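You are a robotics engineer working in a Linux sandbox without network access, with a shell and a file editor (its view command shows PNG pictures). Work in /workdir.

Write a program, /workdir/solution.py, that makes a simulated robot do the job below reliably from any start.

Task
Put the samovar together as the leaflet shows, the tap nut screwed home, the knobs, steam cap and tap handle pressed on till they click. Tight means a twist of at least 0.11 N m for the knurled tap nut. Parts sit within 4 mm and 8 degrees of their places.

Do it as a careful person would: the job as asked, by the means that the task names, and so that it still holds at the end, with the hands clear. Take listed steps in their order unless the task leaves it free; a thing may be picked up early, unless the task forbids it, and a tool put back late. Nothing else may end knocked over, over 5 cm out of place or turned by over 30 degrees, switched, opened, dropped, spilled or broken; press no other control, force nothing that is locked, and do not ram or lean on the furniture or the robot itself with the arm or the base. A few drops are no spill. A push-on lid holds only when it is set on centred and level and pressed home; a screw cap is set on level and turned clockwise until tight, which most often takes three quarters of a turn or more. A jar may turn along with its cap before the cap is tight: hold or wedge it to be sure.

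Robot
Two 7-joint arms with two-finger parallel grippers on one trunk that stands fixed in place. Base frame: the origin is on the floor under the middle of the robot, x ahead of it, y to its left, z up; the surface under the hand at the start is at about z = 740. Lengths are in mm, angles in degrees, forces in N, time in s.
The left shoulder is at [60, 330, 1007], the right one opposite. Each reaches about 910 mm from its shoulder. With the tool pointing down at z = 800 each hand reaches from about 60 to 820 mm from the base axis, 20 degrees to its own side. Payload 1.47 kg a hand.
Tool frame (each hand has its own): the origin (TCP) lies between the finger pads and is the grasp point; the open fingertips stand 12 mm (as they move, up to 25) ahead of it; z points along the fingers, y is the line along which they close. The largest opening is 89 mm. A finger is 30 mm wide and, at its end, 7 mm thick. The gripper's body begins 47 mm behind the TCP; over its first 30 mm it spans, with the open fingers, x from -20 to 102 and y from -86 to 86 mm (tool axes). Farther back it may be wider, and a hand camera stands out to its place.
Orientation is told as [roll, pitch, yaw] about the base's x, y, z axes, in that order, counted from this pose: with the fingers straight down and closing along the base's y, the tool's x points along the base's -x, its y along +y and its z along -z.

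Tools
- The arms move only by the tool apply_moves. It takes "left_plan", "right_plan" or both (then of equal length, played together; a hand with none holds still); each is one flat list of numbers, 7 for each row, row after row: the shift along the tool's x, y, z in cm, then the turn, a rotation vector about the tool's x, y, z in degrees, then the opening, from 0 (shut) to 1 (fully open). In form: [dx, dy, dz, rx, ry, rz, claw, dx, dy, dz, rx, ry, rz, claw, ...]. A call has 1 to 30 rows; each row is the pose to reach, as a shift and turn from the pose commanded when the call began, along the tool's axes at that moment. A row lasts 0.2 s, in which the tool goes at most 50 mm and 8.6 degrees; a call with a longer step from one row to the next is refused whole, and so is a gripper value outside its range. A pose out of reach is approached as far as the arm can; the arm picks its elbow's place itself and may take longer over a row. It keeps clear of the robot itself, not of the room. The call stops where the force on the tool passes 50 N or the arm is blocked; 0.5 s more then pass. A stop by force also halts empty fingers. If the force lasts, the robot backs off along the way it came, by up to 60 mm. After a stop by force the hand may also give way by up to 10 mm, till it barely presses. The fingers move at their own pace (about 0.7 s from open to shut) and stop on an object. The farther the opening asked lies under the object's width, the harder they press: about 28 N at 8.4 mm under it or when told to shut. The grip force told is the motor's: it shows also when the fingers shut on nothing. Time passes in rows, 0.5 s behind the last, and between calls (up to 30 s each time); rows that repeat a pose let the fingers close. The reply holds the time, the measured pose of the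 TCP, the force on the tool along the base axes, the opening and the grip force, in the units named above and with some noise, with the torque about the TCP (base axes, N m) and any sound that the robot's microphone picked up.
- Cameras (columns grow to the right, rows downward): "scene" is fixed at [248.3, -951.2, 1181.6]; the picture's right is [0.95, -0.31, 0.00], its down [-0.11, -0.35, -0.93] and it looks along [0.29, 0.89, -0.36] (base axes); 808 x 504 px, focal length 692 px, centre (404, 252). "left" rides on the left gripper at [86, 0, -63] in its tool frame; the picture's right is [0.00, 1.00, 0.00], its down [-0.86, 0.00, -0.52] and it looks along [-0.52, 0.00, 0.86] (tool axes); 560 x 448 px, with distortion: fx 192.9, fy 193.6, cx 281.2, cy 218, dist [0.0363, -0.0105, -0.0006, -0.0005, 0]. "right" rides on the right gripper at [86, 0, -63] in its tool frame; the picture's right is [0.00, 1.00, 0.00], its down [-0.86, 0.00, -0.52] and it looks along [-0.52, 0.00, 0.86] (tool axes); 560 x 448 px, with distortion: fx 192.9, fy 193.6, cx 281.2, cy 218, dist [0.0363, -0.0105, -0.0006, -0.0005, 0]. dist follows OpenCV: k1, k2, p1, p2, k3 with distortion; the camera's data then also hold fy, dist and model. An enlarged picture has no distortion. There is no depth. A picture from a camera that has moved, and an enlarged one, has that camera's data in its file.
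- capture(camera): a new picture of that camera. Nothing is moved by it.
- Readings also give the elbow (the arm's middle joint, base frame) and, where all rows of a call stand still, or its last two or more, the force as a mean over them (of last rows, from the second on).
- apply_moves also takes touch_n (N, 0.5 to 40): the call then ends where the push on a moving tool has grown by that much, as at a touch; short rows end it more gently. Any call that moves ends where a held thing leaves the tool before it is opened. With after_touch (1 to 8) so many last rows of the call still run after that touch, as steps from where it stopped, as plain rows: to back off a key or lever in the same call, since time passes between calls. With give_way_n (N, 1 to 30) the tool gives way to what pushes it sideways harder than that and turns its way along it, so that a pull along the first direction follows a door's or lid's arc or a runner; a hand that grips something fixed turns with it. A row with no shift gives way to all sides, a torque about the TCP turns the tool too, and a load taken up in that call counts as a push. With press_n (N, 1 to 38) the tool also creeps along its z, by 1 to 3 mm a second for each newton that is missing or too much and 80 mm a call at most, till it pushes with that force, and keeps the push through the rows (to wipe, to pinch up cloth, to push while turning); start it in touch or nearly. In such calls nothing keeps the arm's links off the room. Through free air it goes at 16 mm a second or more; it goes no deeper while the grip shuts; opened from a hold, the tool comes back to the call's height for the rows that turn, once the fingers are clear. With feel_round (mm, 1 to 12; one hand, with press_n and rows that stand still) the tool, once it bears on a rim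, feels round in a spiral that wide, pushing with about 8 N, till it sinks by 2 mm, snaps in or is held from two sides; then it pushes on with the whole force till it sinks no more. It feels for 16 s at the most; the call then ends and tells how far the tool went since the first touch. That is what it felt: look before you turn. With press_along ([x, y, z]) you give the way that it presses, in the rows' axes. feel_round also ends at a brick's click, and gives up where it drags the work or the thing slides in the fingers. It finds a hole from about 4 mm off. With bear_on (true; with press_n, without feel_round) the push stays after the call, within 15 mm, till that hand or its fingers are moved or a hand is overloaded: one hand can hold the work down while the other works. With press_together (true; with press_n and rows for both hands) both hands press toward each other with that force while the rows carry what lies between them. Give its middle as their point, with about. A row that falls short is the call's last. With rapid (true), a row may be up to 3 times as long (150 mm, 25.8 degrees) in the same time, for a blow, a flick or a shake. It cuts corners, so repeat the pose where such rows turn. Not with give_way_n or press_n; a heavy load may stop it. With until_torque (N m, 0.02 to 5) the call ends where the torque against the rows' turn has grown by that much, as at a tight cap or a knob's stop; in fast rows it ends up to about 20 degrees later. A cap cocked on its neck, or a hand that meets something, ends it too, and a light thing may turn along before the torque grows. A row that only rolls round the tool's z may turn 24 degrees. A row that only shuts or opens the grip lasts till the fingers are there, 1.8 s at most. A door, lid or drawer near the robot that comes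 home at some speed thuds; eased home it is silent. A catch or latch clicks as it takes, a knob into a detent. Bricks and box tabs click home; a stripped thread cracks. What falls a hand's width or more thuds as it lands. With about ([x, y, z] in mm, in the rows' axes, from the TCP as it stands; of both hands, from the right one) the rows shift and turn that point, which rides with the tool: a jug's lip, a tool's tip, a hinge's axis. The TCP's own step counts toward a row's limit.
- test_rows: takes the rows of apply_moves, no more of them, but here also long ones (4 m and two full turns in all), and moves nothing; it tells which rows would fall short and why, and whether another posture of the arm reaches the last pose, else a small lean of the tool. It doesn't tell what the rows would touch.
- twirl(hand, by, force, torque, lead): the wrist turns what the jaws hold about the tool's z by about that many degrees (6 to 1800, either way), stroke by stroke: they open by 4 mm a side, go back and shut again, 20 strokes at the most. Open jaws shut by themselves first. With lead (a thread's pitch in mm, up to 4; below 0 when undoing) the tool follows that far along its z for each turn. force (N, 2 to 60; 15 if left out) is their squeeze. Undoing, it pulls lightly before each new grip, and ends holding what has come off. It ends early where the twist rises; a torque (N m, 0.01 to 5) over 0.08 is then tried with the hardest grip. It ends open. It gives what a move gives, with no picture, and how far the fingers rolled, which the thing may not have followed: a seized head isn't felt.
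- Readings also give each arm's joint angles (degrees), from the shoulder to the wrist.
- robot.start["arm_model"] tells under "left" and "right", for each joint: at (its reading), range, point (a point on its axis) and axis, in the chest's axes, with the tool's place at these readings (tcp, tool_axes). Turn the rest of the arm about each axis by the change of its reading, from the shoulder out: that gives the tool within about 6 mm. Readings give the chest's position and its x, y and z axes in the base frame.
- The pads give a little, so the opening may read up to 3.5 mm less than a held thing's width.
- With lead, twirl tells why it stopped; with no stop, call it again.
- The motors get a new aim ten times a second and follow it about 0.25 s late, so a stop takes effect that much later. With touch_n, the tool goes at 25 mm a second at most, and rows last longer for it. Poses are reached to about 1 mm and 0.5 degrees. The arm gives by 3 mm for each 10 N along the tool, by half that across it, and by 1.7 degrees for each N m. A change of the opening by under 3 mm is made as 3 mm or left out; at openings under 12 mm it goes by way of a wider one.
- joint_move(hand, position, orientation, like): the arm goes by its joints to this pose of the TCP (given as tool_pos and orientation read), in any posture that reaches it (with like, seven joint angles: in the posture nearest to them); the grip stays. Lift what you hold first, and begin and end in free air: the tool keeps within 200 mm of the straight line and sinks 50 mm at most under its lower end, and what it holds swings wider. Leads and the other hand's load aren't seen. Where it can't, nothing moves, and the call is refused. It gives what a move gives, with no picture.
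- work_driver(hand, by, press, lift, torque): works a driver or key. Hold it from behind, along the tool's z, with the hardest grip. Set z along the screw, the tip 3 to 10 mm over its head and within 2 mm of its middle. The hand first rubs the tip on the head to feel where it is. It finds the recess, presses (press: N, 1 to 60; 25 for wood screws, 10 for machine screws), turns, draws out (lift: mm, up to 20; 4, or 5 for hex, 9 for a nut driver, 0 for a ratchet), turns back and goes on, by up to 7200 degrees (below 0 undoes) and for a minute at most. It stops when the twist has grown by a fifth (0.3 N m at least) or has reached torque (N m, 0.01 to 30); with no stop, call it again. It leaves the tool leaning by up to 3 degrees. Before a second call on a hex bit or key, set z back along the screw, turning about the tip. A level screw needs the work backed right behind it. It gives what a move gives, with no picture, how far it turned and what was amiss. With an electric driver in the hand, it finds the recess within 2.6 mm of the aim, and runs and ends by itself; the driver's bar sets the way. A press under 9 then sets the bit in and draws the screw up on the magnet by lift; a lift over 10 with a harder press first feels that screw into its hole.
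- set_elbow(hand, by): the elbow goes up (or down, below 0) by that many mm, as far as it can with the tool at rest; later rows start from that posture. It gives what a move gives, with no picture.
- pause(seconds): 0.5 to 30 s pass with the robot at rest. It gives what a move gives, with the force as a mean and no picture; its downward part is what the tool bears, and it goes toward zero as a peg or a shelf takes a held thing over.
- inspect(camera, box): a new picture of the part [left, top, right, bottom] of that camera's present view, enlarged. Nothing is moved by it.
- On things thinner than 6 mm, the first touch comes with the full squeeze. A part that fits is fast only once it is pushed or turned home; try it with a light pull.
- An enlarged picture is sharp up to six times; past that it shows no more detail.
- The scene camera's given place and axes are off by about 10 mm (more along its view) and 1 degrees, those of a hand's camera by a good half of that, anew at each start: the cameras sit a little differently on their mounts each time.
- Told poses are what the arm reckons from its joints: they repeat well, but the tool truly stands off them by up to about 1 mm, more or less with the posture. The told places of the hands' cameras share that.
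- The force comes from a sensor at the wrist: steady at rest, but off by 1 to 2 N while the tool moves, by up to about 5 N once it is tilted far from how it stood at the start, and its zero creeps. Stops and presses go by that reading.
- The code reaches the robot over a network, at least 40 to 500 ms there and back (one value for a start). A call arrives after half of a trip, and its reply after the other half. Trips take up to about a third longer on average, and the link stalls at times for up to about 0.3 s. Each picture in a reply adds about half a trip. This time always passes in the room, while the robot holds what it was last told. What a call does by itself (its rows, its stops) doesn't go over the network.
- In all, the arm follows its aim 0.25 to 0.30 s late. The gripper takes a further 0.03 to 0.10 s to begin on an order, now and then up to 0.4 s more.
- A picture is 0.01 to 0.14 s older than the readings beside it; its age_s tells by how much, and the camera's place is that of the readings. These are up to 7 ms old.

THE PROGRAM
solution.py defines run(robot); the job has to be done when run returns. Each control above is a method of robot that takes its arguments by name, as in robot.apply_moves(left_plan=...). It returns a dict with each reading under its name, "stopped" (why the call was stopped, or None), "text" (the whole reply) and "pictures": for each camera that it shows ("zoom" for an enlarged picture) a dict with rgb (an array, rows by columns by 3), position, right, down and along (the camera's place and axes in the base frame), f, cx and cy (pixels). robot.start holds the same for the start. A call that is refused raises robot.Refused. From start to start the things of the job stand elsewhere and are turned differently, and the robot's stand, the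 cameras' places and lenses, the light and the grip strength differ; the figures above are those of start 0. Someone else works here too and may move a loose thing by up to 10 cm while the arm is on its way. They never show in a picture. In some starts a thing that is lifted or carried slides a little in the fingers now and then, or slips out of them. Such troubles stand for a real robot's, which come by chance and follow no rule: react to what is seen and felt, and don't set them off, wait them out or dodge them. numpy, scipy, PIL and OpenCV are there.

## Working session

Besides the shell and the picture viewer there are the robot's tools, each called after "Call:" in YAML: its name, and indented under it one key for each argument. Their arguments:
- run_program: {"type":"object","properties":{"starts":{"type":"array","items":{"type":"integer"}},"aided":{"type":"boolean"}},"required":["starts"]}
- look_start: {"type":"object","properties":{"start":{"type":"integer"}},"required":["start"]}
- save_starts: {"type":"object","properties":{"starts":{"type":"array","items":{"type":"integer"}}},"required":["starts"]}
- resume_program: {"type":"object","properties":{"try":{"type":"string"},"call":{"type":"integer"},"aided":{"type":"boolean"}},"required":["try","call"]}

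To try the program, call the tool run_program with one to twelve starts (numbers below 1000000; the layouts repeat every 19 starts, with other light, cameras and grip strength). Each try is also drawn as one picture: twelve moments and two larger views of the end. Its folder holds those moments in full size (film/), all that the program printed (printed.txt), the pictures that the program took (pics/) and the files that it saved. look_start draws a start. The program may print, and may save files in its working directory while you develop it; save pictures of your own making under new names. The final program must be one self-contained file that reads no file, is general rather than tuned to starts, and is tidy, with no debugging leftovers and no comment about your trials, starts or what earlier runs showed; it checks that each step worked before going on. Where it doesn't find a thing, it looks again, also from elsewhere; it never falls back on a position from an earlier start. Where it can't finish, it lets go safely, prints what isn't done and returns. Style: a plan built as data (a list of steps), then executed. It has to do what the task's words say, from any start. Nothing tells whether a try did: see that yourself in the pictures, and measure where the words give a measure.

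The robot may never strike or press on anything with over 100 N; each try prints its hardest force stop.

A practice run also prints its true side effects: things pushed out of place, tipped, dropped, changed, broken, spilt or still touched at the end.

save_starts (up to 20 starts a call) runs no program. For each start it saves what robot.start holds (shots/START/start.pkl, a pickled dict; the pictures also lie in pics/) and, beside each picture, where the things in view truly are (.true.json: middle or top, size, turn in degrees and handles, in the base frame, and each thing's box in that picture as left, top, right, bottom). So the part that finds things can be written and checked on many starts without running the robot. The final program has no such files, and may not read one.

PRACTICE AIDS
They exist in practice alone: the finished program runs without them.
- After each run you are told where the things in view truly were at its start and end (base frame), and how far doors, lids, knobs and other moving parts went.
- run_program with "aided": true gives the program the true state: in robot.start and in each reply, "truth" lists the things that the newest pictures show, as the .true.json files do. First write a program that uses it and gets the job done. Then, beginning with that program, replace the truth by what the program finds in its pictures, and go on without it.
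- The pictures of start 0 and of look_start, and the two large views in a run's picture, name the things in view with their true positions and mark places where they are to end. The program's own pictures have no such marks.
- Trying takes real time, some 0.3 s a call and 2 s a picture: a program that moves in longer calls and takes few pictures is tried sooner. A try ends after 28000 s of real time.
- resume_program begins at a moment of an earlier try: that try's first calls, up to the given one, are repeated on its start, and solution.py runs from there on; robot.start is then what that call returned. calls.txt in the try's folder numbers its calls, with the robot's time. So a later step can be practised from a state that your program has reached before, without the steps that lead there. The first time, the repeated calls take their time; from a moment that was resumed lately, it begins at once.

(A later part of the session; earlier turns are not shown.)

```bash
cd /workdir; cat src/a_geometry.py src/b_parts.py
```

```text
"""Put the samovar together as the leaflet shows.

The parts are described as turned shapes.  Their edges are fitted to the hand cameras' pictures,
on the trays, in the fingers and on the samovar.  PLAN lists the leaflet's steps; each is picked,
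carried, seated and checked before the next begins.  Lengths are in mm, angles in degrees.
"""
from contextlib import suppress
from copy import copy
from dataclasses import dataclass, field
from itertools import product

import cv2
import numpy as np
from numpy.linalg import inv as inverse
from scipy.optimize import least_squares
from scipy.spatial import KDTree
from scipy.spatial.transform import Rotation

TABLE_Z = 740.0
TRAY_FLOOR = 4.0
FULL_OPENING = 88.8
EX, EY, EZ = np.eye(3)


# ---------------------------------------------------------------- poses

def unit(v):
    return v / np.maximum(np.linalg.norm(v, axis=-1, keepdims=True), 1e-9)


def turn(axis, degrees):
    return cv2.Rodrigues(np.radians(np.asarray(axis, float) * degrees))[0]


def rotvec(rotation):
    return Rotation.from_matrix(rotation).as_rotvec(degrees=True)


def angle_between(a, b):
    return float(np.degrees(np.arctan2(np.linalg.norm(np.cross(a, b)), np.dot(a, b))))


def swing(a, b):
    """The shortest rotation that takes direction a to direction b."""
    axis = np.cross(a, b)
    return turn(unit(axis) if np.linalg.norm(axis) > 1e-9 else EX, angle_between(a, b))


def heading(v):
    return float(np.degrees(np.arctan2(v[1], v[0])))


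def wrapped(degrees):
    return (degrees + 180.0) % 360.0 - 180.0


def pose(position=(0, 0, 0), rotation=None):
    matrix = np.eye(4)
    matrix[:3, 3] = position
    if rotation is not None:
        matrix[:3, :3] = rotation
    return matrix


def carry(frame, points):
    return np.asarray(points, float) @ frame[:3, :3].T + frame[:3, 3]


def local(frame, points):
    return (np.asarray(points, float) - frame[:3, 3]) @ frame[:3, :3]


def shifted(frame, shift):
    return pose(frame[:3, 3] + shift, frame[:3, :3])


def nudged(frame, step):
    """The frame shifted by step[:3] and turned about its own origin by the vector step[3:]."""
    return pose(frame[:3, 3] + step[:3], turn(step[3:], 1.0) @ frame[:3, :3])


def turned(frame, point, rotation):
    return pose(point, rotation) @ pose(-np.asarray(point)) @ frame


def difference(frame, origin):
    return np.r_[frame[:3, 3] - origin[:3, 3], rotvec(frame[:3, :3] @ origin[:3, :3].T)]


# ---------------------------------------------------------------- shapes

class Lathe:
    """A solid of revolution.  Its closed profile of (radius, height) runs up the outside."""

    def __init__(self, profile, colour, at=(0, 0, 0), axis=EZ, crease=24.0, drawn=True):
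        self.colour, self.crease, self.drawn = colour, crease, drawn
        self.frame = pose(at, swing(EZ, unit(np.asarray(axis, float))))
        self.start = np.array(profile, float)
        self.run = np.roll(self.start, -1, axis=0) - self.start
        self.length = np.linalg.norm(self.run, axis=1)
        self.normal = unit(self.run[:, ::-1] * [1, -1])
        self.real = 2 * self.start[:, 0] + self.run[:, 0] > 0
        before = np.roll(self.normal, 1, axis=0)
        self.bend = np.degrees(np.arctan2(
            before[:, 0] * self.normal[:, 1] - before[:, 1] * self.normal[:, 0],
            (before * self.normal).sum(1)))
        self.middle = (self.start[:, 1].min() + self.start[:, 1].max()) / 2
        self.reach = np.linalg.norm(self.start - [0, self.middle], axis=1).max()

    def moved(self, motion):
        other = copy(self)
        other.frame = motion @ self.frame
        return other

    @staticmethod
    def spun(flat, azimuth):
        radius, height, azimuth = np.broadcast_arrays(flat[..., 0], flat[..., 1], azimuth)
        return np.stack([radius * np.cos(azimuth), radius * np.sin(azimuth), height], -1)

    def edges(self, eye, spacing):
        """Points, tangents and an outline flag along the outlines and creases that face the eye."""
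        away, azimuth = np.hypot(eye[0], eye[1]), np.arctan2(eye[1], eye[0])
        gain = self.normal[:, 0] * away
        bias = (self.normal * ([0, eye[2]] - self.start)).sum(1)
        found = [np.zeros((0, 7))]
        for i, corner in enumerate(self.start):
            if corner[0] > 0:
                around = np.linspace(0, 2 * np.pi, int(max(10, 6.3 * corner[0] / spacing)), False)
                facing = [gain[k] * np.cos(around) + bias[k] > 0 for k in (i - 1, i)]
                outline = (facing[0] ^ facing[1]) & (self.bend[i] > 0)
                keep = outline | (facing[0] & facing[1] & (abs(self.bend[i]) > self.crease))
                around = around[keep] + azimuth
                found.append(np.c_[self.spun(corner, around),
                                   self.spun(EX[:2], around + np.pi / 2), outline[keep]])
            if self.real[i] and abs(bias[i]) < abs(gain[i]):
                count = int(max(1, self.length[i] / spacing))
                flat = corner + np.outer((np.arange(count) + 0.5) / count, self.run[i])
                for side in (-1, 1):
                    around = azimuth + side * np.arccos(-bias[i] / gain[i])
                    tangent = self.spun(self.run[i] / self.length[i], np.full(count, around))
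                    found.append(np.c_[self.spun(flat, around), tangent, np.ones(count)])
        found = np.vstack(found)
        return found[:, :3], found[:, 3:6], found[:, 6] > 0

    def hides(self, eye, points):
        """Whether the solid lies between the eye and each point."""
        rays = unit(eye - points)
        hidden = np.linalg.norm(np.cross(EZ * self.middle - points, rays), axis=1) < self.reach
        p, d = points[hidden], rays[hidden]
        start, run, normal = self.start[self.real], self.run[self.real], self.normal[self.real]
        level = (normal * start).sum(1) - np.outer(p[:, 2], normal[:, 1])
        slope = -np.outer(d[:, 2], normal[:, 1])
        square = normal[:, 0] ** 2
        a = np.outer((d[:, :2] ** 2).sum(1), square) - slope ** 2
        b = np.outer((p[:, :2] * d[:, :2]).sum(1), square) - level * slope
        c = np.outer((p[:, :2] ** 2).sum(1), square) - level ** 2
        a[np.abs(a) < 1e-12] = 1e-12
        discriminant = b * b - a * c
        root = np.sqrt(np.maximum(discriminant, 0))
        distance = np.linalg.norm(eye - p, axis=1)[:, None]
        hit = np.zeros(len(p), bool)
        for t in ((-b - root) / a, (-b + root) / a):
            radial = np.hypot(p[:, :1] + t * d[:, :1], p[:, 1:2] + t * d[:, 1:2]) - start[:, 0]
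            axial = p[:, 2:] + t * d[:, 2:] - start[:, 1]
            along = (radial * run[:, 0] + axial * run[:, 1]) / (run ** 2).sum(1)
            off = np.abs(radial * normal[:, 0] + axial * normal[:, 1])
            hit |= ((t > 0.8) & (t < distance) & (along >= 0) & (along <= 1) & (off < 0.01)).any(1)
        hidden[hidden] = hit
        return hidden

    def skin(self, spacing):
        """Points and normals spread evenly over the surface."""
        points, normals = [], []
        for i in np.flatnonzero(self.real):
            count = int(np.ceil(self.length[i] / spacing))
            for flat in self.start[i] + np.outer((np.arange(count) + 0.5) / count, self.run[i]):
                around = np.linspace(0, 2 * np.pi, int(max(4, 6.3 * flat[0] / spacing)), False)
                points.append(self.spun(flat, around + i))
                normals.append(self.spun(self.normal[i], around + i))
        return carry(self.frame, np.vstack(points)), np.vstack(normals) @ self.frame[:3, :3].T

    def corners(self, spacing):
        """Points round each convex corner of the profile."""
        return carry(self.frame, np.vstack([
            self.spun(flat, np.linspace(0, 2 * np.pi, 4 * int(3 + 1.3 * flat[0] / spacing), False))
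            for flat in self.start[(self.bend > 0) & (self.start[:, 0] > 0)]]))


def rod(a, b, radius, colour, drawn=True):
    axis = np.subtract(b, a)
    length = np.linalg.norm(axis)
    return Lathe([(0, 0), (radius, 0), (radius, length), (0, length)], colour, a, axis, drawn=drawn)


def torus(at, axis, radius, thickness, colour):
    around = np.linspace(0, 2 * np.pi, 12, False)
    return Lathe(np.c_[radius + thickness * np.cos(around), thickness * np.sin(around)],
                 colour, at, axis, crease=90.0)


class Shape:
    """A part's shape: lathes in the part's own frame, whose origin is the middle of its foot."""

    def __init__(self, *lathes):
        self.lathes = lathes
        corners = np.vstack([lathe.corners(5.0) for lathe in lathes])
        self.height = corners[:, 2].max()
        self.centre = EZ * self.height / 2
        self.end_for_end = pose(self.height * EZ, turn(EX, 180))
        self.radius = np.linalg.norm(corners - self.centre, axis=1).max()
        skins = [lathe.skin(np.clip(self.radius / 7, 2.5, 7.0)) for lathe in lathes]
        self.skin, self.normals = (np.vstack(parts) for parts in zip(*skins))
        self.colours = np.repeat([lathe.colour for lathe in lathes], [len(s[0]) for s in skins])
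        self.cloud = np.vstack([corners, self.skin])

    def hides(self, eye, points):
        hidden = np.zeros(len(points), bool)
        for lathe in self.lathes:
            hidden[~hidden] = lathe.hides(local(lathe.frame, eye), local(lathe.frame, points[~hidden]))
        return hidden

    def edges(self, eye, spacing):
        found = []
        for lathe in self.lathes:
            if lathe.drawn:
                points, tangents, outline = lathe.edges(local(lathe.frame, eye), spacing)
                found.append((carry(lathe.frame, points), tangents @ lathe.frame[:3, :3].T, outline))
        return [np.concatenate(parts) for parts in zip(*found)]


def tip_ahead(opening):
    """How far the fingertips stand ahead of the TCP: they swing on links 55 mm long."""
    return float(np.sqrt(55.0 ** 2 - (opening / 2 - 9.0) ** 2) - 30.0)


def hand_boxes(opening):
    """The hand as boxes (low corner, high corner) in the tool frame; the pads come first."""
    y, tip = opening / 2, tip_ahead(opening)
    finger = [((-15.5, y, tip - 38), (15.5, y + 6.5, tip)),
              ((-8, y, tip - 52), (8, y + 12.5, tip - 8)),
              ((-18, min(y, 8 + y / 2), -47), (18, y + 17, tip - 40)),
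              ((-8, y + 10, -50), (8, y + 32, tip - 52)),
              ((-7, 30, -85), (7, min(y + 51, 86), tip - 59 - min(opening / 3, 10)))]
    boxes = []
    for low, high in finger:
        boxes += [(low, high), ((low[0], -high[1], low[2]), (high[0], -low[1], high[2]))]
    boxes += [((-21, -49, -85), (21, 49, -47)), ((-30, -25, -85), (30, 25, -47)),
              ((-37, -48, -180), (37, 48, -85)), ((-56, -17, -118), (-30, 17, -82)),
              ((72, -15, -100), (109, 15, -62)), ((30, -10, -125), (88, 10, -85)),
              ((-55, -55, -290), (55, 55, -180))]
    return np.array(boxes, float)


def needed_lift(tool, boxes, cloud, margin, least=-np.inf):
    """How far the tool has to rise till its boxes keep the margin from the cloud, and from then on."""
    boxes = boxes + [[-margin], [margin]]
    middles, halves = carry(tool, boxes.mean(1)), np.ptp(boxes, axis=1) @ np.abs(tool[:3, :3].T) / 2
    cloud = cloud[((cloud > (middles - halves).min(0) + [0, 0, least])
                   & (cloud < (middles + halves).max(0) + [0, 0, np.inf])).all(1)]
    x, y, z = cloud.T.copy()
    down, lift = 1e-9 - tool[2, :3], least
    for (low, high), middle, half in zip(boxes, middles, halves):
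        near = (np.abs(x - middle[0]) < half[0]) & (np.abs(y - middle[1]) < half[1]) & (z > middle[2] - half[2] + lift)
        if near.any():
            points = local(tool, cloud[near])
            first, second = (low - points) / down, (high - points) / down
            enter, leave = np.minimum(first, second).max(1), np.maximum(first, second).min(1)
            lift = leave[enter < leave].max(initial=lift)
    return lift


def lowest(tool, boxes):
    return tool[2, 3] + (boxes * tool[2, :3]).min(1).sum(1).min()


# ---------------------------------------------------------------- the parts

BRASS, COPPER, BLACK, PALE = range(4)

# Places on the body, whose tap points along its -y, and on the lid, whose vent does too.
RING_AT = np.array([0.0, -143.0, 0.0])
TAP_AT = np.array([0.0, -118.3, 0.0])
FORK_X, FORK_Y, FORK_Z = 104.5, 27.0, 130.0
PIN_X, VENT_Y, BOSS_Z = 52.0, -50.0, 13.0


def chain(points, radius, colour):
    return [rod(a, b, radius, colour) for a, b in zip(points, points[1:])]


def fork(side, y):
    return [rod((side * 68, y, 124.2), (side * 112, y, 124.2), 2.8, BRASS),
            *[rod((side * x, y, 127), (side * x, y, 137), 1.9, BRASS) for x in (FORK_X - 5.8, FORK_X + 5.8)]]


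def stud(at, boss, radius, top):
    return Lathe([(0, 9), (boss, 9), (boss, BOSS_Z), (radius, BOSS_Z), (radius, top - 0.8),
                  (radius - 0.8, top), (0, top)], BRASS, at)


SHAPES = {
    "body": Shape(
        Lathe([(0, 5), (46, 5), (46, 11), (27, 21), (27, 36.4), (44.9, 44.7), (60.5, 60.9), (68.1, 74.9),
               (71.7, 93.8), (71.6, 111), (70.5, 126), (66.2, 150), (63, 150), (68.5, 110), (66, 80),
               (57, 62), (47, 52), (26, 52), (26, 59), (24, 59), (22, 55), (22, 52), (0, 52)],
              BRASS, crease=40.0),
        Lathe([(0, 43.5), (4.4, 43.5), (5.4, 57.6), (10, 62), (10, 88), (8, 88), (7, 87), (7, 66), (0, 66)],
              BRASS, TAP_AT),
        Lathe([(22.8, 4), (25.2, 4), (25.2, 7.2), (23, 7.2)], BRASS, RING_AT),
        rod((0, -66, 73.5), (0, -110, 73.5), 6, BRASS),
        *[rod((0, y, 0), (0, y, 4), radius, BRASS, drawn=False) for y, radius in ((0, 70), (-80, 55), (-141, 44))],
        *[lathe for side, y in product((-1, 1), (-FORK_Y, FORK_Y)) for lathe in fork(side, y)]),
    "drip bowl": Shape(Lathe([(0, 0), (21.5, 0), (22, 5), (27.9, 13.7), (29, 27), (27, 27), (26.3, 14.7),
                              (20, 5), (0, 5)], COPPER, crease=35.0)),
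    "tap cone": Shape(Lathe([(0, 0), (5, 0), (6.5, 1.5), (6.5, 22), (5, 22), (5, 45), (4, 46), (0, 46)], PALE)),
    "tap nut": Shape(Lathe([(10.5, 0), (13.5, 0), (13.5, 12), (5.5, 12), (5.5, 9), (10.5, 9)], BRASS)),
    "tap handle": Shape(Lathe([(0, 11), (5.2, 11), (5.2, 0), (8.5, 0), (8.5, 16), (0, 16)], BRASS),
                        torus((0, 0, 27), EY, 12.9, 2.85, BRASS)),
    "grip": Shape(Lathe([(0, 9), (6.6, 9), (8.9, 13), (8.9, 49), (6.6, 53), (0, 53)], COPPER, crease=50.0),
                  rod((0, 0, 0), (0, 0, 9), 2.7, PALE), rod((0, 0, 53), (0, 0, 62), 2.7, PALE)),
    "fire tube": Shape(Lathe([(18.5, 0), (21, 0), (21, 140), (18.5, 140), (18.5, 78), (14.4, 78), (14.4, 75),
                              (18.5, 75)], COPPER)),
    "basket": Shape(Lathe([(0, 0), (17.5, 0), (17.5, 35), (15.5, 35), (15.5, 3), (3, 3), (3, 62), (6.4, 64),
                           (6.4, 74), (4.4, 76), (0, 76)], BLACK)),
    "lid": Shape(Lathe([(22, 0), (62, 0), (62, 5), (68, 5), (68, 8.7), (26, 16), (26, 30), (22, 30)], BRASS),
                 stud((-PIN_X, 0, 0), 7, 2.8, 22), stud((PIN_X, 0, 0), 7, 2.8, 22),
                 stud((0, VENT_Y, 0), 8.5, 5.2, 20)),
    "steam cap": Shape(Lathe([(0, 9), (5.4, 9), (5.4, 0), (8.5, 0), (8.5, 10), (5, 14), (0, 14)], COPPER)),
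    "knob": Shape(Lathe([(0, 11), (3, 11), (3, 0), (7, 0), (7, 5.5), (10, 11), (10, 18), (6, 22), (0, 22)], BLACK)),
    "crown": Shape(Lathe([(22, 0), (25, 0), (25, 17.5), (36, 28), (36, 39.5), (38, 42), (35.5, 42), (33, 32),
                          (22, 32), (22, 17), (17, 14), (17, 10), (22, 10)], BRASS)),
    "teapot": Shape(
        Lathe([(0, 0), (30, 0), (30, 6), (40, 15.8), (43.7, 28), (42.2, 39.4), (35.4, 51.9), (27, 59),
               (27, 70), (23.5, 70), (23.5, 58), (40, 28), (0, 4)], PALE, crease=50.0),
        *chain([(40, 0, 21), (56, 0, 32), (62, 0, 50), (70, 0, 61)], 5.0, PALE),
        *chain([(-34, 0, 51), (-57, 0, 53), (-68, 0, 40), (-62, 0, 23), (-38, 0, 14)], 4.3, PALE)),
    "strainer": Shape(Lathe([(0, 0), (19.2, 0), (22.5, 36), (26.5, 36), (26.5, 45), (22, 45), (20.4, 44), (18, 3),
                             (0, 3)], PALE, crease=40.0)),
    "teapot lid": Shape(Lathe([(0, 0), (19.3, 0), (19.3, 6), (26, 6), (26, 8.7), (5, 15.2), (8.3, 22),
                               (8.2, 26.3), (4.5, 30), (0, 30)], PALE, crease=60.0)),
}

# The tray of the small parts has a round nest and two pairs of rails.
FITTINGS_AT, RAIL_Z = (-95.0, -25.0, TRAY_FLOOR), 3.6
FITTINGS = Shape(Lathe([(7, 0), (12, 0), (12, 8), (7, 8)], PALE),
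                 *[rod((-14, y, 2), (14, y, 2), 1.6, PALE) for y in (57.5, 72.5, 112.5, 127.5)])
```

```bash
cd /workdir; cat src/c_vision.py src/d_search.py
```

```text
# ---------------------------------------------------------------- seeing

BINS = 8


@dataclass(eq=False)
class Thing:
    name: str
    shape: Shape
    frame: np.ndarray = None
    seated: bool = False
    astray: bool = False
    sunk: float = 0.0

    @property
    def centre(self):
        return carry(self.frame, self.shape.centre)

    @property
    def lean(self):
        return angle_between(self.frame[:3, 2], EZ)

    @property
    def cloud(self):
        return carry(self.frame, self.shape.cloud)

    def at(self, frame):
        return Thing(self.name, self.shape, frame)


def as_one(first, *more):
    """Several things as a single one, in the frame of the first."""
    lathes = [lathe.moved(inverse(first.frame) @ thing.frame) for thing in more for lathe in thing.shape.lathes]
    return Thing(first.name, Shape(*first.shape.lathes, *lathes) if more else first.shape, first.frame, first.seated)


def told_camera(picture):
    u, _, v = np.linalg.svd(np.transpose([picture["right"], picture["down"], picture["along"]]))
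    return pose(picture["position"], u @ v)


@dataclass(eq=False)
class Mount:
    """A hand camera's told place on the tool, its colour balance, and its true place relative to the told one."""
    told: np.ndarray
    balance: np.ndarray
    error: np.ndarray = field(default_factory=pose)


def stitched(pictures):
    """One picture out of several enlarged ones that were taken from the same place."""
    f = float(np.mean([picture["f"] for picture in pictures]))
    spans = np.array([(np.array([(0, 0), p["rgb"].shape[1::-1]]) - [p["cx"], p["cy"]]) * f / p["f"]
                      for p in pictures])
    low = spans[:, 0].min(0) + 8
    size = tuple((spans[:, 1].max(0) - 8 - low).astype(int))
    total = weight = 1e-9
    for picture, span in zip(pictures, spans):
        scale = f / picture["f"]
        warp = np.c_[np.eye(2) * scale, span[0] - low + (scale - 1) / 2]
        share = np.outer(*[np.bartlett(n) + 1e-3 for n in picture["rgb"].shape[:2]]).astype(np.float32)
        rgb, share = (cv2.warpAffine(image, warp, size, flags=cv2.INTER_CUBIC, borderMode=cv2.BORDER_REPLICATE)
                      for image in (np.ascontiguousarray(picture["rgb"]), share))
        total, weight = total + rgb * share[..., None] ** 2, weight + share[..., None] ** 2
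    return {**pictures[-1], "rgb": np.rint(total / weight), "f": f, "cx": -low[0], "cy": -low[1]}


class View:
    """An enlarged picture of a hand camera."""

    def __init__(self, picture, mount, opening):
        self.rgb = np.ascontiguousarray(picture["rgb"], np.uint8)
        self.size = np.array(self.rgb.shape[1::-1])
        self.f = float(picture["f"])
        self.middle = np.array([picture["cx"], picture["cy"]]) - 0.5
        self.told, self.mount, self.opening = told_camera(picture), mount, opening
        self.wobble = np.zeros(6)
        self.tones = cv2.GaussianBlur(5 * (self.rgb + np.float32(10)) ** 0.7, (0, 0), 0.9)
        self._edge_distances = self._colours = None

    @property
    def tool(self):
        return self.told @ inverse(self.mount.told)

    @property
    def camera(self):
        return nudged(self.told @ self.mount.error, self.wobble)

    @property
    def eye(self):
        return self.camera[:3, 3]

    def pixels(self, points):
        seen = local(self.camera, points)
        return self.middle + self.f * seen[..., :2] / np.maximum(seen[..., 2:], 1e-3)

    def rays(self, pixels):
        flat = (np.asarray(pixels, float) - self.middle) / self.f
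        return np.concatenate([flat, np.ones_like(flat[..., :1])], -1) @ self.camera[:3, :3].T

    def on_level(self, pixels, height):
        rays, eye = self.rays(pixels), self.eye
        return eye + rays * (height - eye[2]) / np.minimum(rays[..., 2:], -1e-3)

    def holds(self, pixels, border=3):
        return ((pixels >= border) & (pixels < self.size - 1 - border)).all(-1)

    def scale(self, point):
        """Pixels to the mm at that point."""
        return self.f / max(local(self.camera, point)[2], 20.0)

    def behind_hand(self, points):
        eye = local(self.tool, self.eye)
        rays = (local(self.tool, points) - eye)[:, None, None] + 1e-9
        crossings = (hand_boxes(self.opening)[:12] + [[-1.5], [1.5]] - eye) / rays
        enter, leave = crossings.min(2).max(2), crossings.max(2).min(2)
        return ((enter < leave) & (enter < 1) & (leave > 0)).any(1)

    def sees(self, points, things):
        """Whether each point is in the picture, hidden neither by the hand nor by the things."""
        clear, eye = self.holds(self.pixels(points)), self.eye
        clear[clear] = ~self.behind_hand(points[clear])
        rays = unit(points - eye)
        for thing in things:
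            near = clear & (np.linalg.norm(np.cross(thing.centre - eye, rays), axis=1) < thing.shape.radius)
            if near.any():
                clear[near] = ~thing.shape.hides(local(thing.frame, eye), local(thing.frame, points[near]))
        return clear

    def edges_of(self, thing, others=(), spacing=6.0):
        """The thing's visible edge points, and the edges' normals in the picture."""
        spacing = np.clip(spacing / self.scale(thing.centre), thing.shape.radius / 60, thing.shape.radius / 6)
        points, tangents, outline = thing.shape.edges(local(thing.frame, self.eye), spacing)
        points, tangents = carry(thing.frame, points), tangents @ thing.frame[:3, :3].T
        clear = self.sees(points, [thing] + [other for other in others if other is not thing])
        along = unit(self.pixels(points[clear] + 0.1 * tangents[clear]) - self.pixels(points[clear]))
        return points[clear], along[:, ::-1] * [1, -1], outline[clear]

    def sample(self, image, pixels):
        return cv2.remap(image, pixels.astype(np.float32), None, cv2.INTER_LINEAR,
                         borderMode=cv2.BORDER_REPLICATE)

    def colours(self, points):
        """The colours of those points that are in view."""
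        return self.sample(self.rgb, self.pixels(points)[None])[0][self.sees(points, ())] + 0.5

    def steps_across(self, pixels, normals, reach):
        """The three strongest steps in tone along each normal: their offsets and their weights."""
        offsets = np.arange(-reach - 2, reach + 3)
        line = pixels[:, None] + offsets[:, None] * normals[:, None]
        aside = (normals[:, ::-1] * [1, -1])[:, None]
        tones = sum(self.sample(self.tones, line + k * aside) for k in (-1.5, 0, 1.5)) / 3
        slope = np.linalg.norm(tones[:, 2:] - tones[:, :-2], axis=2) / 2
        before, here, after = slope[:, :-2], slope[:, 1:-1], slope[:, 2:]
        peaks = np.where((here >= before) & (here > after) & (here > 1.2), here, 0)
        fine = offsets[2:-2] + 0.5 * (after - before) / np.maximum(2 * here - before - after, 1e-6)
        best = np.argsort(-peaks, axis=1)[:, :3]
        strength = np.take_along_axis(peaks, best, 1)
        return (np.where(strength > 0, np.take_along_axis(fine, best, 1), 1e4),
                strength ** 2 / (strength ** 2 + 4.0 ** 2))

    @property
    def edge_distances(self):
        """For each direction, the distance to the nearest edge that runs so, in quarter pixels."""
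        if self._edge_distances is None:
            tones = cv2.GaussianBlur(self.tones, (0, 0), 0.7)
            dx, dy = (cv2.Sobel(tones, cv2.CV_32F, k, 1 - k) for k in (1, 0))
            channel = np.argmax(dx * dx + dy * dy, axis=2)[..., None]
            dx, dy = (np.take_along_axis(d, channel, 2)[..., 0] for d in (dx, dy))
            low = max(9.0, 2.0 * np.percentile(np.hypot(dx, dy), 40))
            edges = cv2.Canny((4 * dx).astype(np.int16), (4 * dy).astype(np.int16),
                              4 * low, 8 * low, L2gradient=True) > 0
            direction = np.arctan2(dy, dx) / np.pi * BINS
            maps = []
            for k in range(BINS):
                alike = edges & (np.abs((direction - k + BINS / 2) % BINS - BINS / 2) < 1.0)
                distance = cv2.distanceTransform((~alike).astype(np.uint8), cv2.DIST_L2, 3)
                maps.append(np.minimum(distance, 63).astype(np.float32) * 4)
            self._edge_distances = np.array(maps).astype(np.uint8)
        return self._edge_distances

    def colour_distance(self, points, colour):
        """How many pixels each point lies from a patch of that colour."""
        if self._colours is None:
            smooth = cv2.GaussianBlur(self.rgb.astype(np.float32), (0, 0), 1.0) * self.mount.balance
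            hue, saturation, value = cv2.split(cv2.cvtColor(smooth.astype(np.float32), cv2.COLOR_RGB2HSV))
            hue, chroma = wrapped(hue), saturation * value
            glare = (value > 0.9 * np.percentile(value, 99.9)) & (saturation < 0.25)
            masks = {BRASS: glare | (hue < 85) & (chroma > 12) & (((hue > 36) & (saturation > 0.25))
                                                                  | ((hue > 12) & (saturation > 0.68))),
                     COPPER: (hue > -25) & (chroma > 10) & (((hue < 21) & (saturation > 0.2))
                                                            | ((hue < 30) & (saturation > 0.55))),
                     BLACK: (value < 120) & (chroma < 14 + 0.15 * value),
                     PALE: (value > 50) & (saturation < 0.25)}
            self._colours = np.array([
                np.minimum(cv2.distanceTransform(1 - cv2.medianBlur(masks[k].astype(np.uint8), 3),
                                                 cv2.DIST_L2, 3), 255) for k in sorted(masks)], np.uint8)
        pixels = np.rint(np.clip(self.pixels(points), 0, self.size - 1)).astype(int)
        return self._colours[colour, pixels[:, 1], pixels[:, 0]]

    def edge_support(self, points, normals, slack):
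        """How well each edge point lies on an edge of the picture, from 0 to 1."""
        pixels = np.rint(np.clip(self.pixels(points), 0, self.size - 1)).astype(int)
        direction = np.rint(np.arctan2(normals[:, 1], normals[:, 0]) / np.pi * BINS).astype(int) % BINS
        falloff = np.exp(-0.5 * (np.arange(256, dtype=np.float32) / 4 / slack) ** 2)
        return falloff[self.edge_distances[direction, pixels[..., 1], pixels[..., 0]]]


def edge_rows(view, points, normals, pivot):
    """How far the edge points move across their edges, in pixels, per mm and degree of the thing."""
    camera = view.camera
    seen = local(camera, points)
    pull = np.c_[normals, -(normals * seen[:, :2]).sum(1) / seen[:, 2]] * view.f / seen[:, 2:]
    pull = pull @ camera[:3, :3].T
    return np.c_[pull, np.radians(np.cross(points - pivot, pull))]


def fit(things, views, spread, others=(), reaches=(2.0, 1.2, 0.7, 0.4), mount=None, pivot=None):
    """Move the things until their edges lie on those in the views.

    spread tells how far they may be from where they are now, along and about the pivot's axes.
    With a mount, that camera's true place is fitted along with them.
    """
    pivots = [pose(thing.centre) if pivot is None else pivot for thing in things]
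    expected = [inverse(about) @ thing.frame for about, thing in zip(pivots, things)]
    moves = np.zeros((len(things), 6))
    slack = np.concatenate([*[spread] * len(things), *[[0.3] * 3 + [0.04] * 3 if mount else [1e-3] * 6] * len(views),
                            [8.0] * 3 + [0.8] * 3 if mount else [1e-3] * 6])
    for reach in reaches:
        matches = []
        for (i, thing), (j, view) in product(enumerate(things), enumerate(views)):
            points, normals, _ = view.edges_of(thing, others)
            if len(points) > 8:
                scale, pixels = view.scale(thing.centre), view.pixels(points)
                span = int(np.clip(reach * scale, 2, 40))
                offsets, weights = view.steps_across(pixels, normals, span)
                worth = min(1.0, 40 / len(points)) / (0.2 + (0.2 * scale) ** 2 + (span / 8) ** 2)
                matches.append((i, j, local(thing.frame, points), normals, span,
                                (pixels * normals).sum(1)[:, None] + offsets, worth * weights))
        for _ in range(5):
            normal = np.diag(slack ** -2.0)
            drift = np.concatenate([*moves, *[view.wobble * bool(mount) for view in views],
                                    difference(mount.error, pose()) if mount else np.zeros(6)])
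            push = -drift / slack ** 2
            for i, j, own, normals, span, found, weights in matches:
                view, points = views[j], carry(things[i].frame, own)
                misses = found - (view.pixels(points) * normals).sum(1)[:, None]
                trust = weights / (1 + (misses / (0.5 + span / 3)) ** 2) ** 2
                miss = np.take_along_axis(misses, trust.argmax(1)[:, None], 1)[:, 0]
                by_thing = edge_rows(view, points, normals, carry(pivots[i], moves[i, :3]))
                by_camera = -edge_rows(view, points, normals, view.eye)
                rows = np.c_[by_thing @ np.kron(np.eye(2), pivots[i][:3, :3]), by_camera,
                             by_camera @ np.kron(np.eye(2), view.told[:3, :3])]
                where = (6 * np.array([[i], [len(things) + j], [len(things) + len(views)]]) + range(6)).ravel()
                weighted = rows.T * trust.max(1)
                normal[np.ix_(where, where)] += weighted @ rows
                push[where] += weighted @ miss
            steps = np.linalg.solve(normal, push).reshape(-1, 6)
            moves += steps[:len(things)]
            for thing, about, move, frame in zip(things, pivots, moves, expected):
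                thing.frame = about @ nudged(pose(), move) @ frame
            if mount:
                for view, step in zip(views, steps[len(things):]):
                    view.wobble = view.wobble + step
                mount.error = nudged(mount.error, steps[-1])


# ---------------------------------------------------------------- finding things

TRAY_SIZE, TRAY_CORNER, TRAY_EDGE_Z, TRAY_RIM_Z = np.array([300.8, 280.8]), 14.0, 3.0, 8.0
ON_A_LEVEL = [4.0, 4.0, 0.7, 0.3, 0.3, 8.0]
LYING = [4.0, 4.0, 0.4, 1.0, 1.0, 8.0]
ANY_WAY = [4.0, 4.0, 3.0, 8.0, 8.0, 8.0]
PROPPED = (11, 22, 33)


def blueness(view):
    """About 0.2 for the trays' blue, 0 for the pale floor and -0.2 for the table's wood."""
    red, _, blue = cv2.split(cv2.GaussianBlur(view.rgb * view.mount.balance, (0, 0), 1.2))
    return (blue - red) / (blue + red + 20) + np.interp(red, (0, 50, 150, 220), (0, 0.09, 0.09, 0.03))


def tray_region(view, near):
    """The middle of the tray-sized blue patch near a point, and its outline in pixels."""
    mask = cv2.morphologyEx((blueness(view) > 0.08).astype(np.uint8), cv2.MORPH_OPEN, np.ones((5, 5)))
    patches = []
    for outline in cv2.findContours(mask, cv2.RETR_EXTERNAL, cv2.CHAIN_APPROX_SIMPLE)[0]:
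        ground = view.on_level(outline[:, 0], TABLE_Z + TRAY_FLOOR)[:, :2].astype(np.float32)
        middle, sides, _ = cv2.minAreaRect(ground)
        distance = np.linalg.norm(np.subtract(middle, near[:2]))
        if cv2.contourArea(ground) > 0.2 * TRAY_SIZE.prod() and max(sides) < 1.5 * TRAY_SIZE[0] and distance < 320:
            patches.append((distance + 2 * np.abs(sides - TRAY_SIZE).sum(), np.array(middle), outline))
    return min(patches, key=lambda patch: patch[0], default=(np.inf, None, None))[1:]


def tray_border(view, near):
    """Pixels where the tray's blue meets the table's wood."""
    _, outline = tray_region(view, near)
    if outline is None:
        return np.zeros((0, 2))
    blue = blueness(view)
    band = cv2.polylines(np.zeros(blue.shape, np.uint8), [cv2.convexHull(outline)], True, 1, 21)
    wood = np.percentile(blue[band > 0], 20)
    cool = (blue > 0.4 * wood).astype(np.uint8)
    border = cool - cv2.erode(cool, cv2.getStructuringElement(cv2.MORPH_CROSS, (3, 3)))
    for beside, size in ((blue > 0.08, 13), (blue < 0.65 * wood, 9)):
        border &= cv2.dilate(beside.astype(np.uint8), np.ones((size, size)))
    return np.argwhere(border & band)[::5, ::-1]


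def beyond_tray(tray, points):
    """How far the points lie outside the tray's outline; negative inside."""
    out = np.abs(local(tray, points)[..., :2]) - TRAY_SIZE / 2 + TRAY_CORNER
    return np.linalg.norm(np.maximum(out, 0), axis=-1) + np.minimum(out.max(-1), 0) - TRAY_CORNER


def fit_tray(views, middle):
    """Fit the tray's place and, with it, how the camera of these views sits on its mount."""
    mount, borders = views[0].mount, [tray_border(view, middle) for view in views]

    def misses(x):
        mount.error = nudged(pose(), x[:6])
        ground = np.vstack([view.on_level(b, TABLE_Z + TRAY_EDGE_Z) for view, b in zip(views, borders)])
        return np.r_[beyond_tray(pose([*x[6:8], TABLE_Z], turn(EZ, x[8])), ground), x[:3] / 8, x[3:6]]

    fits = []
    for yaw in (0, 30, 60, 90, 120, 150):
        fits.append(least_squares(misses, np.r_[np.zeros(6), middle, yaw], loss="cauchy", f_scale=6, max_nfev=25))
    best = min(fits, key=lambda result: result.cost)
    for scale in (2.0, 0.7):
        best = least_squares(misses, best.x, loss="cauchy", f_scale=scale)
    on_outline = np.abs(misses(best.x)) < 2.0
    yaw = (best.x[8] + 90) % 180 - 90
    return pose([*best.x[6:8], TABLE_Z], turn(EZ, yaw)) if on_outline.sum() > 200 else None


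def likeness(thing, views, others=()):
    """How well the views bear out the thing in its place, from 0 to 1; None if they don't show it."""
    edges, weights, colours = [], [], []
    for view in views:
        points, normals, outline = view.edges_of(thing, others)
        if len(points) > 12:
            edges.append(view.edge_support(points, normals, max(1.1, 0.35 * view.scale(thing.centre))))
            weights.append(np.where(outline, 1.0, 0.4))
            every = slice(None, None, 1 + len(thing.shape.skin) // 300)
            skin = carry(thing.frame, thing.shape.skin[every])
            seen = view.sees(skin, [thing, *others])
            colours.append(view.colour_distance(skin[seen], thing.shape.colours[every][seen]) < 1.5)
    if not edges:
        return None
    colours = np.concatenate(colours)
    tint = min(1.0, 0.6 + colours.sum() / max(len(colours), 1))
    return tint * float(np.average(np.concatenate(edges), weights=np.concatenate(weights)))


def shift_scores(thing, views, shifts, step, others=()):
    """The summed support of the thing's edges for each shift of it, and the most that it could be."""
    total, count = np.zeros(len(shifts)), 8.0
    for view in views:
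        points, normals, outline = view.edges_of(thing, others, spacing=7.0)
        every = slice(None, None, 1 + len(points) // 150)
        weights = np.where(outline[every], 1.0, 0.4)
        slack = max(1.2, 0.6 * step * view.scale(thing.centre))
        total += view.edge_support(points[every] + shifts[:, None], normals[every], slack) @ weights
        count += weights.sum()
    return total, count


def grid(half, step, axes=(EX, EY)):
    line = step * np.arange(-round(half / step), round(half / step) + 1)
    return np.array(list(product(line, repeat=len(axes)))) @ np.array(axes)


def yaws(half, step, axis=EZ):
    return [turn(axis, angle) for angle in grid(half, step, [1.0])]


def settle(thing, views, spread, others=(), half=4.0, axes=(EX, EY), turns=(np.eye(3),), pivot=None):
    """Search round the thing's supposed pose, fit it there and tell its likeness."""
    step = max(0.7, half / 10)
    shifts, tried = grid(half, step, axes), []
    for rotation in turns:
        frame = turned(thing.frame, thing.centre if pivot is None else pivot[:3, 3], rotation)
        support, most = shift_scores(thing.at(frame), views, shifts, step, others)
        far = np.linalg.norm(shifts, axis=1) / half + min(1.0, np.linalg.norm(rotvec(rotation)) / 4)
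        evidence = support - (0.25 + 0.01 * far) * most
        tried.append((evidence.max(), shifted(frame, shifts[evidence.argmax()])))
    thing.frame = max(tried, key=lambda item: item[0])[1]
    fit([thing], views, spread, others, pivot=pivot)
    return likeness(thing, views, others) or 0.0


def resting_ways(shape):
    """The rotations in which a shape can rest on a level or, if it is flat, propped up; upright first."""
    side = np.c_[shape.cloud[:, 1], shape.cloud[:, 2]]
    hull = cv2.approxPolyDP(cv2.convexHull(side.astype(np.float32)), 0.3, True)[:, 0].astype(float)
    weight = shape.skin.mean(0)[1:]
    ways = list(PROPPED) if shape.height < shape.radius / 2 else []
    for a, b in zip(hull, np.roll(hull, -1, axis=0)):
        length, along = np.linalg.norm(b - a), (weight - a) @ unit(b - a)
        down = unit(a + along * unit(b - a) - weight)
        if -1.5 < along < length + 1.5 and down[0] < 0.02 and length > min(6.0, shape.radius / 2.5):
            ways.append(np.degrees(np.arctan2(abs(down[0]), -down[1])))
    return [turn(EX, tilt) for tilt in sorted(set(np.round(ways)))]


def search(thing, views, tilts, middle, half, floor, others):
    """Where round a point the views show this kind of thing best: (likeness, frame), best first.

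    What is round about the thing is looked for first, and then how it is spun about its axis.
    """
    shape, step, cell = thing.shape, np.clip(thing.shape.radius / 8, 2.0, 5.0), 80.0
    coaxial = [lathe for lathe in shape.lathes if lathe.frame[2, 2] > 0.99 and np.linalg.norm(lathe.frame[:2, 3]) < 8]
    round_shape = Shape(*coaxial) if len(coaxial) < len(shape.lathes) else shape
    guesses, bulky = [], [other for other in others if other.name == "body"]
    for tilt, corner in product(tilts, grid(half, cell) + [*middle[:2], 0]):
        standing = abs(tilt[2, 2]) > 0.99
        sought = shape if thing.name == "tap handle" and not standing else round_shape
        centres = corner + grid(cell / 2, step)
        centres[:, 2] = floor(centres) - ((shape.cloud - shape.centre) @ tilt[2]).min()
        votes, shown = np.zeros((2, len(centres)))
        for view in views:
            if view.sees(centres[len(centres) // 2][None], ())[0]:
                held = view.holds(view.pixels(centres))
                shown += held
                votes += held & (view.colour_distance(centres, shape.colours[0])
                                 < min(0.7 * shape.radius, 25 if standing or shape.radius > 60 else 8)
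                                 * view.scale(centres[0]))
        centres = centres[(votes > 0.6 * shown) & (shown >= min(2, len(views)))]
        for other in others:
            centres = centres[~inside(other, centres)]
        centres = centres[np.sum([view.sees(centres, bulky) for view in views], axis=0) >= min(2, len(views))]
        for yaw in (0,) if standing else range(0, 360, 15):
            if len(centres):
                frame = pose(centres.mean(0), turn(EZ, yaw) @ tilt) @ pose(-shape.centre)
                shifts = centres - centres.mean(0)
                support, most = shift_scores(Thing(thing.name, sought, frame), views, shifts, step)
                guesses.append((support.max() / most, Thing(thing.name, sought, shifted(frame, shifts[support.argmax()]))))
    found, visited = [], []
    for _, guess in sorted(guesses, key=lambda item: -item[0]):
        if len(visited) < 6 and sum(np.linalg.norm(guess.centre - seen) < 15 for seen in visited) < 2:
            visited.append(guess.centre)
            standing = abs(guess.frame[2, 2]) > 0.99
            spread = ON_A_LEVEL if standing else LYING if guess.shape is shape else ANY_WAY
            score = settle(guess, views, spread, others, half=step * 0.7, turns=yaws(0 if standing else 8, 4))
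            if guess.shape is not shape:
                guess.shape = shape
                spins = yaws(180 * (len(visited) < 3), 200 / shape.radius, guess.frame[:3, 2])
                score = settle(guess, views, spread, others, half=1.4, turns=spins)
            found.append((score * exposed(guess, views, others), guess.frame))
    return sorted(found, key=lambda item: -item[0])


def inside(thing, points):
    """Whether the points lie within the thing's main lathe, its hollows included."""
    own, (radius, height) = local(thing.frame, points), thing.shape.lathes[0].start.T
    widest = np.where(height < own[:, 2:] + 10, radius, 0).max(axis=1, initial=0)
    return (np.hypot(own[:, 0], own[:, 1]) < widest + 2) & (own[:, 2] > -3) & (own[:, 2] < thing.shape.height + 5)


def exposed(thing, views, others):
    """Whether the other things leave enough of the thing in view to judge by."""
    seen, most = (sum(len(view.edges_of(thing, before)[0]) for view in views) for before in (others, ()))
    return seen > 0.45 * most


def shows_through(thing, views, others):
    """How well the views bear out those edges of other things that the thing would hide, from 0 to 1."""
    support = [np.zeros(10)]
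    for view, other in product(views, others):
        if np.linalg.norm(other.centre - thing.centre) < other.shape.radius + thing.shape.radius:
            points, normals, _ = view.edges_of(other, others)
            hidden = ~view.sees(points, [thing])
            support.append(view.edge_support(points[hidden], normals[hidden], max(1.1, 0.5 * view.scale(thing.centre))))
    return float(np.concatenate(support).mean())
```

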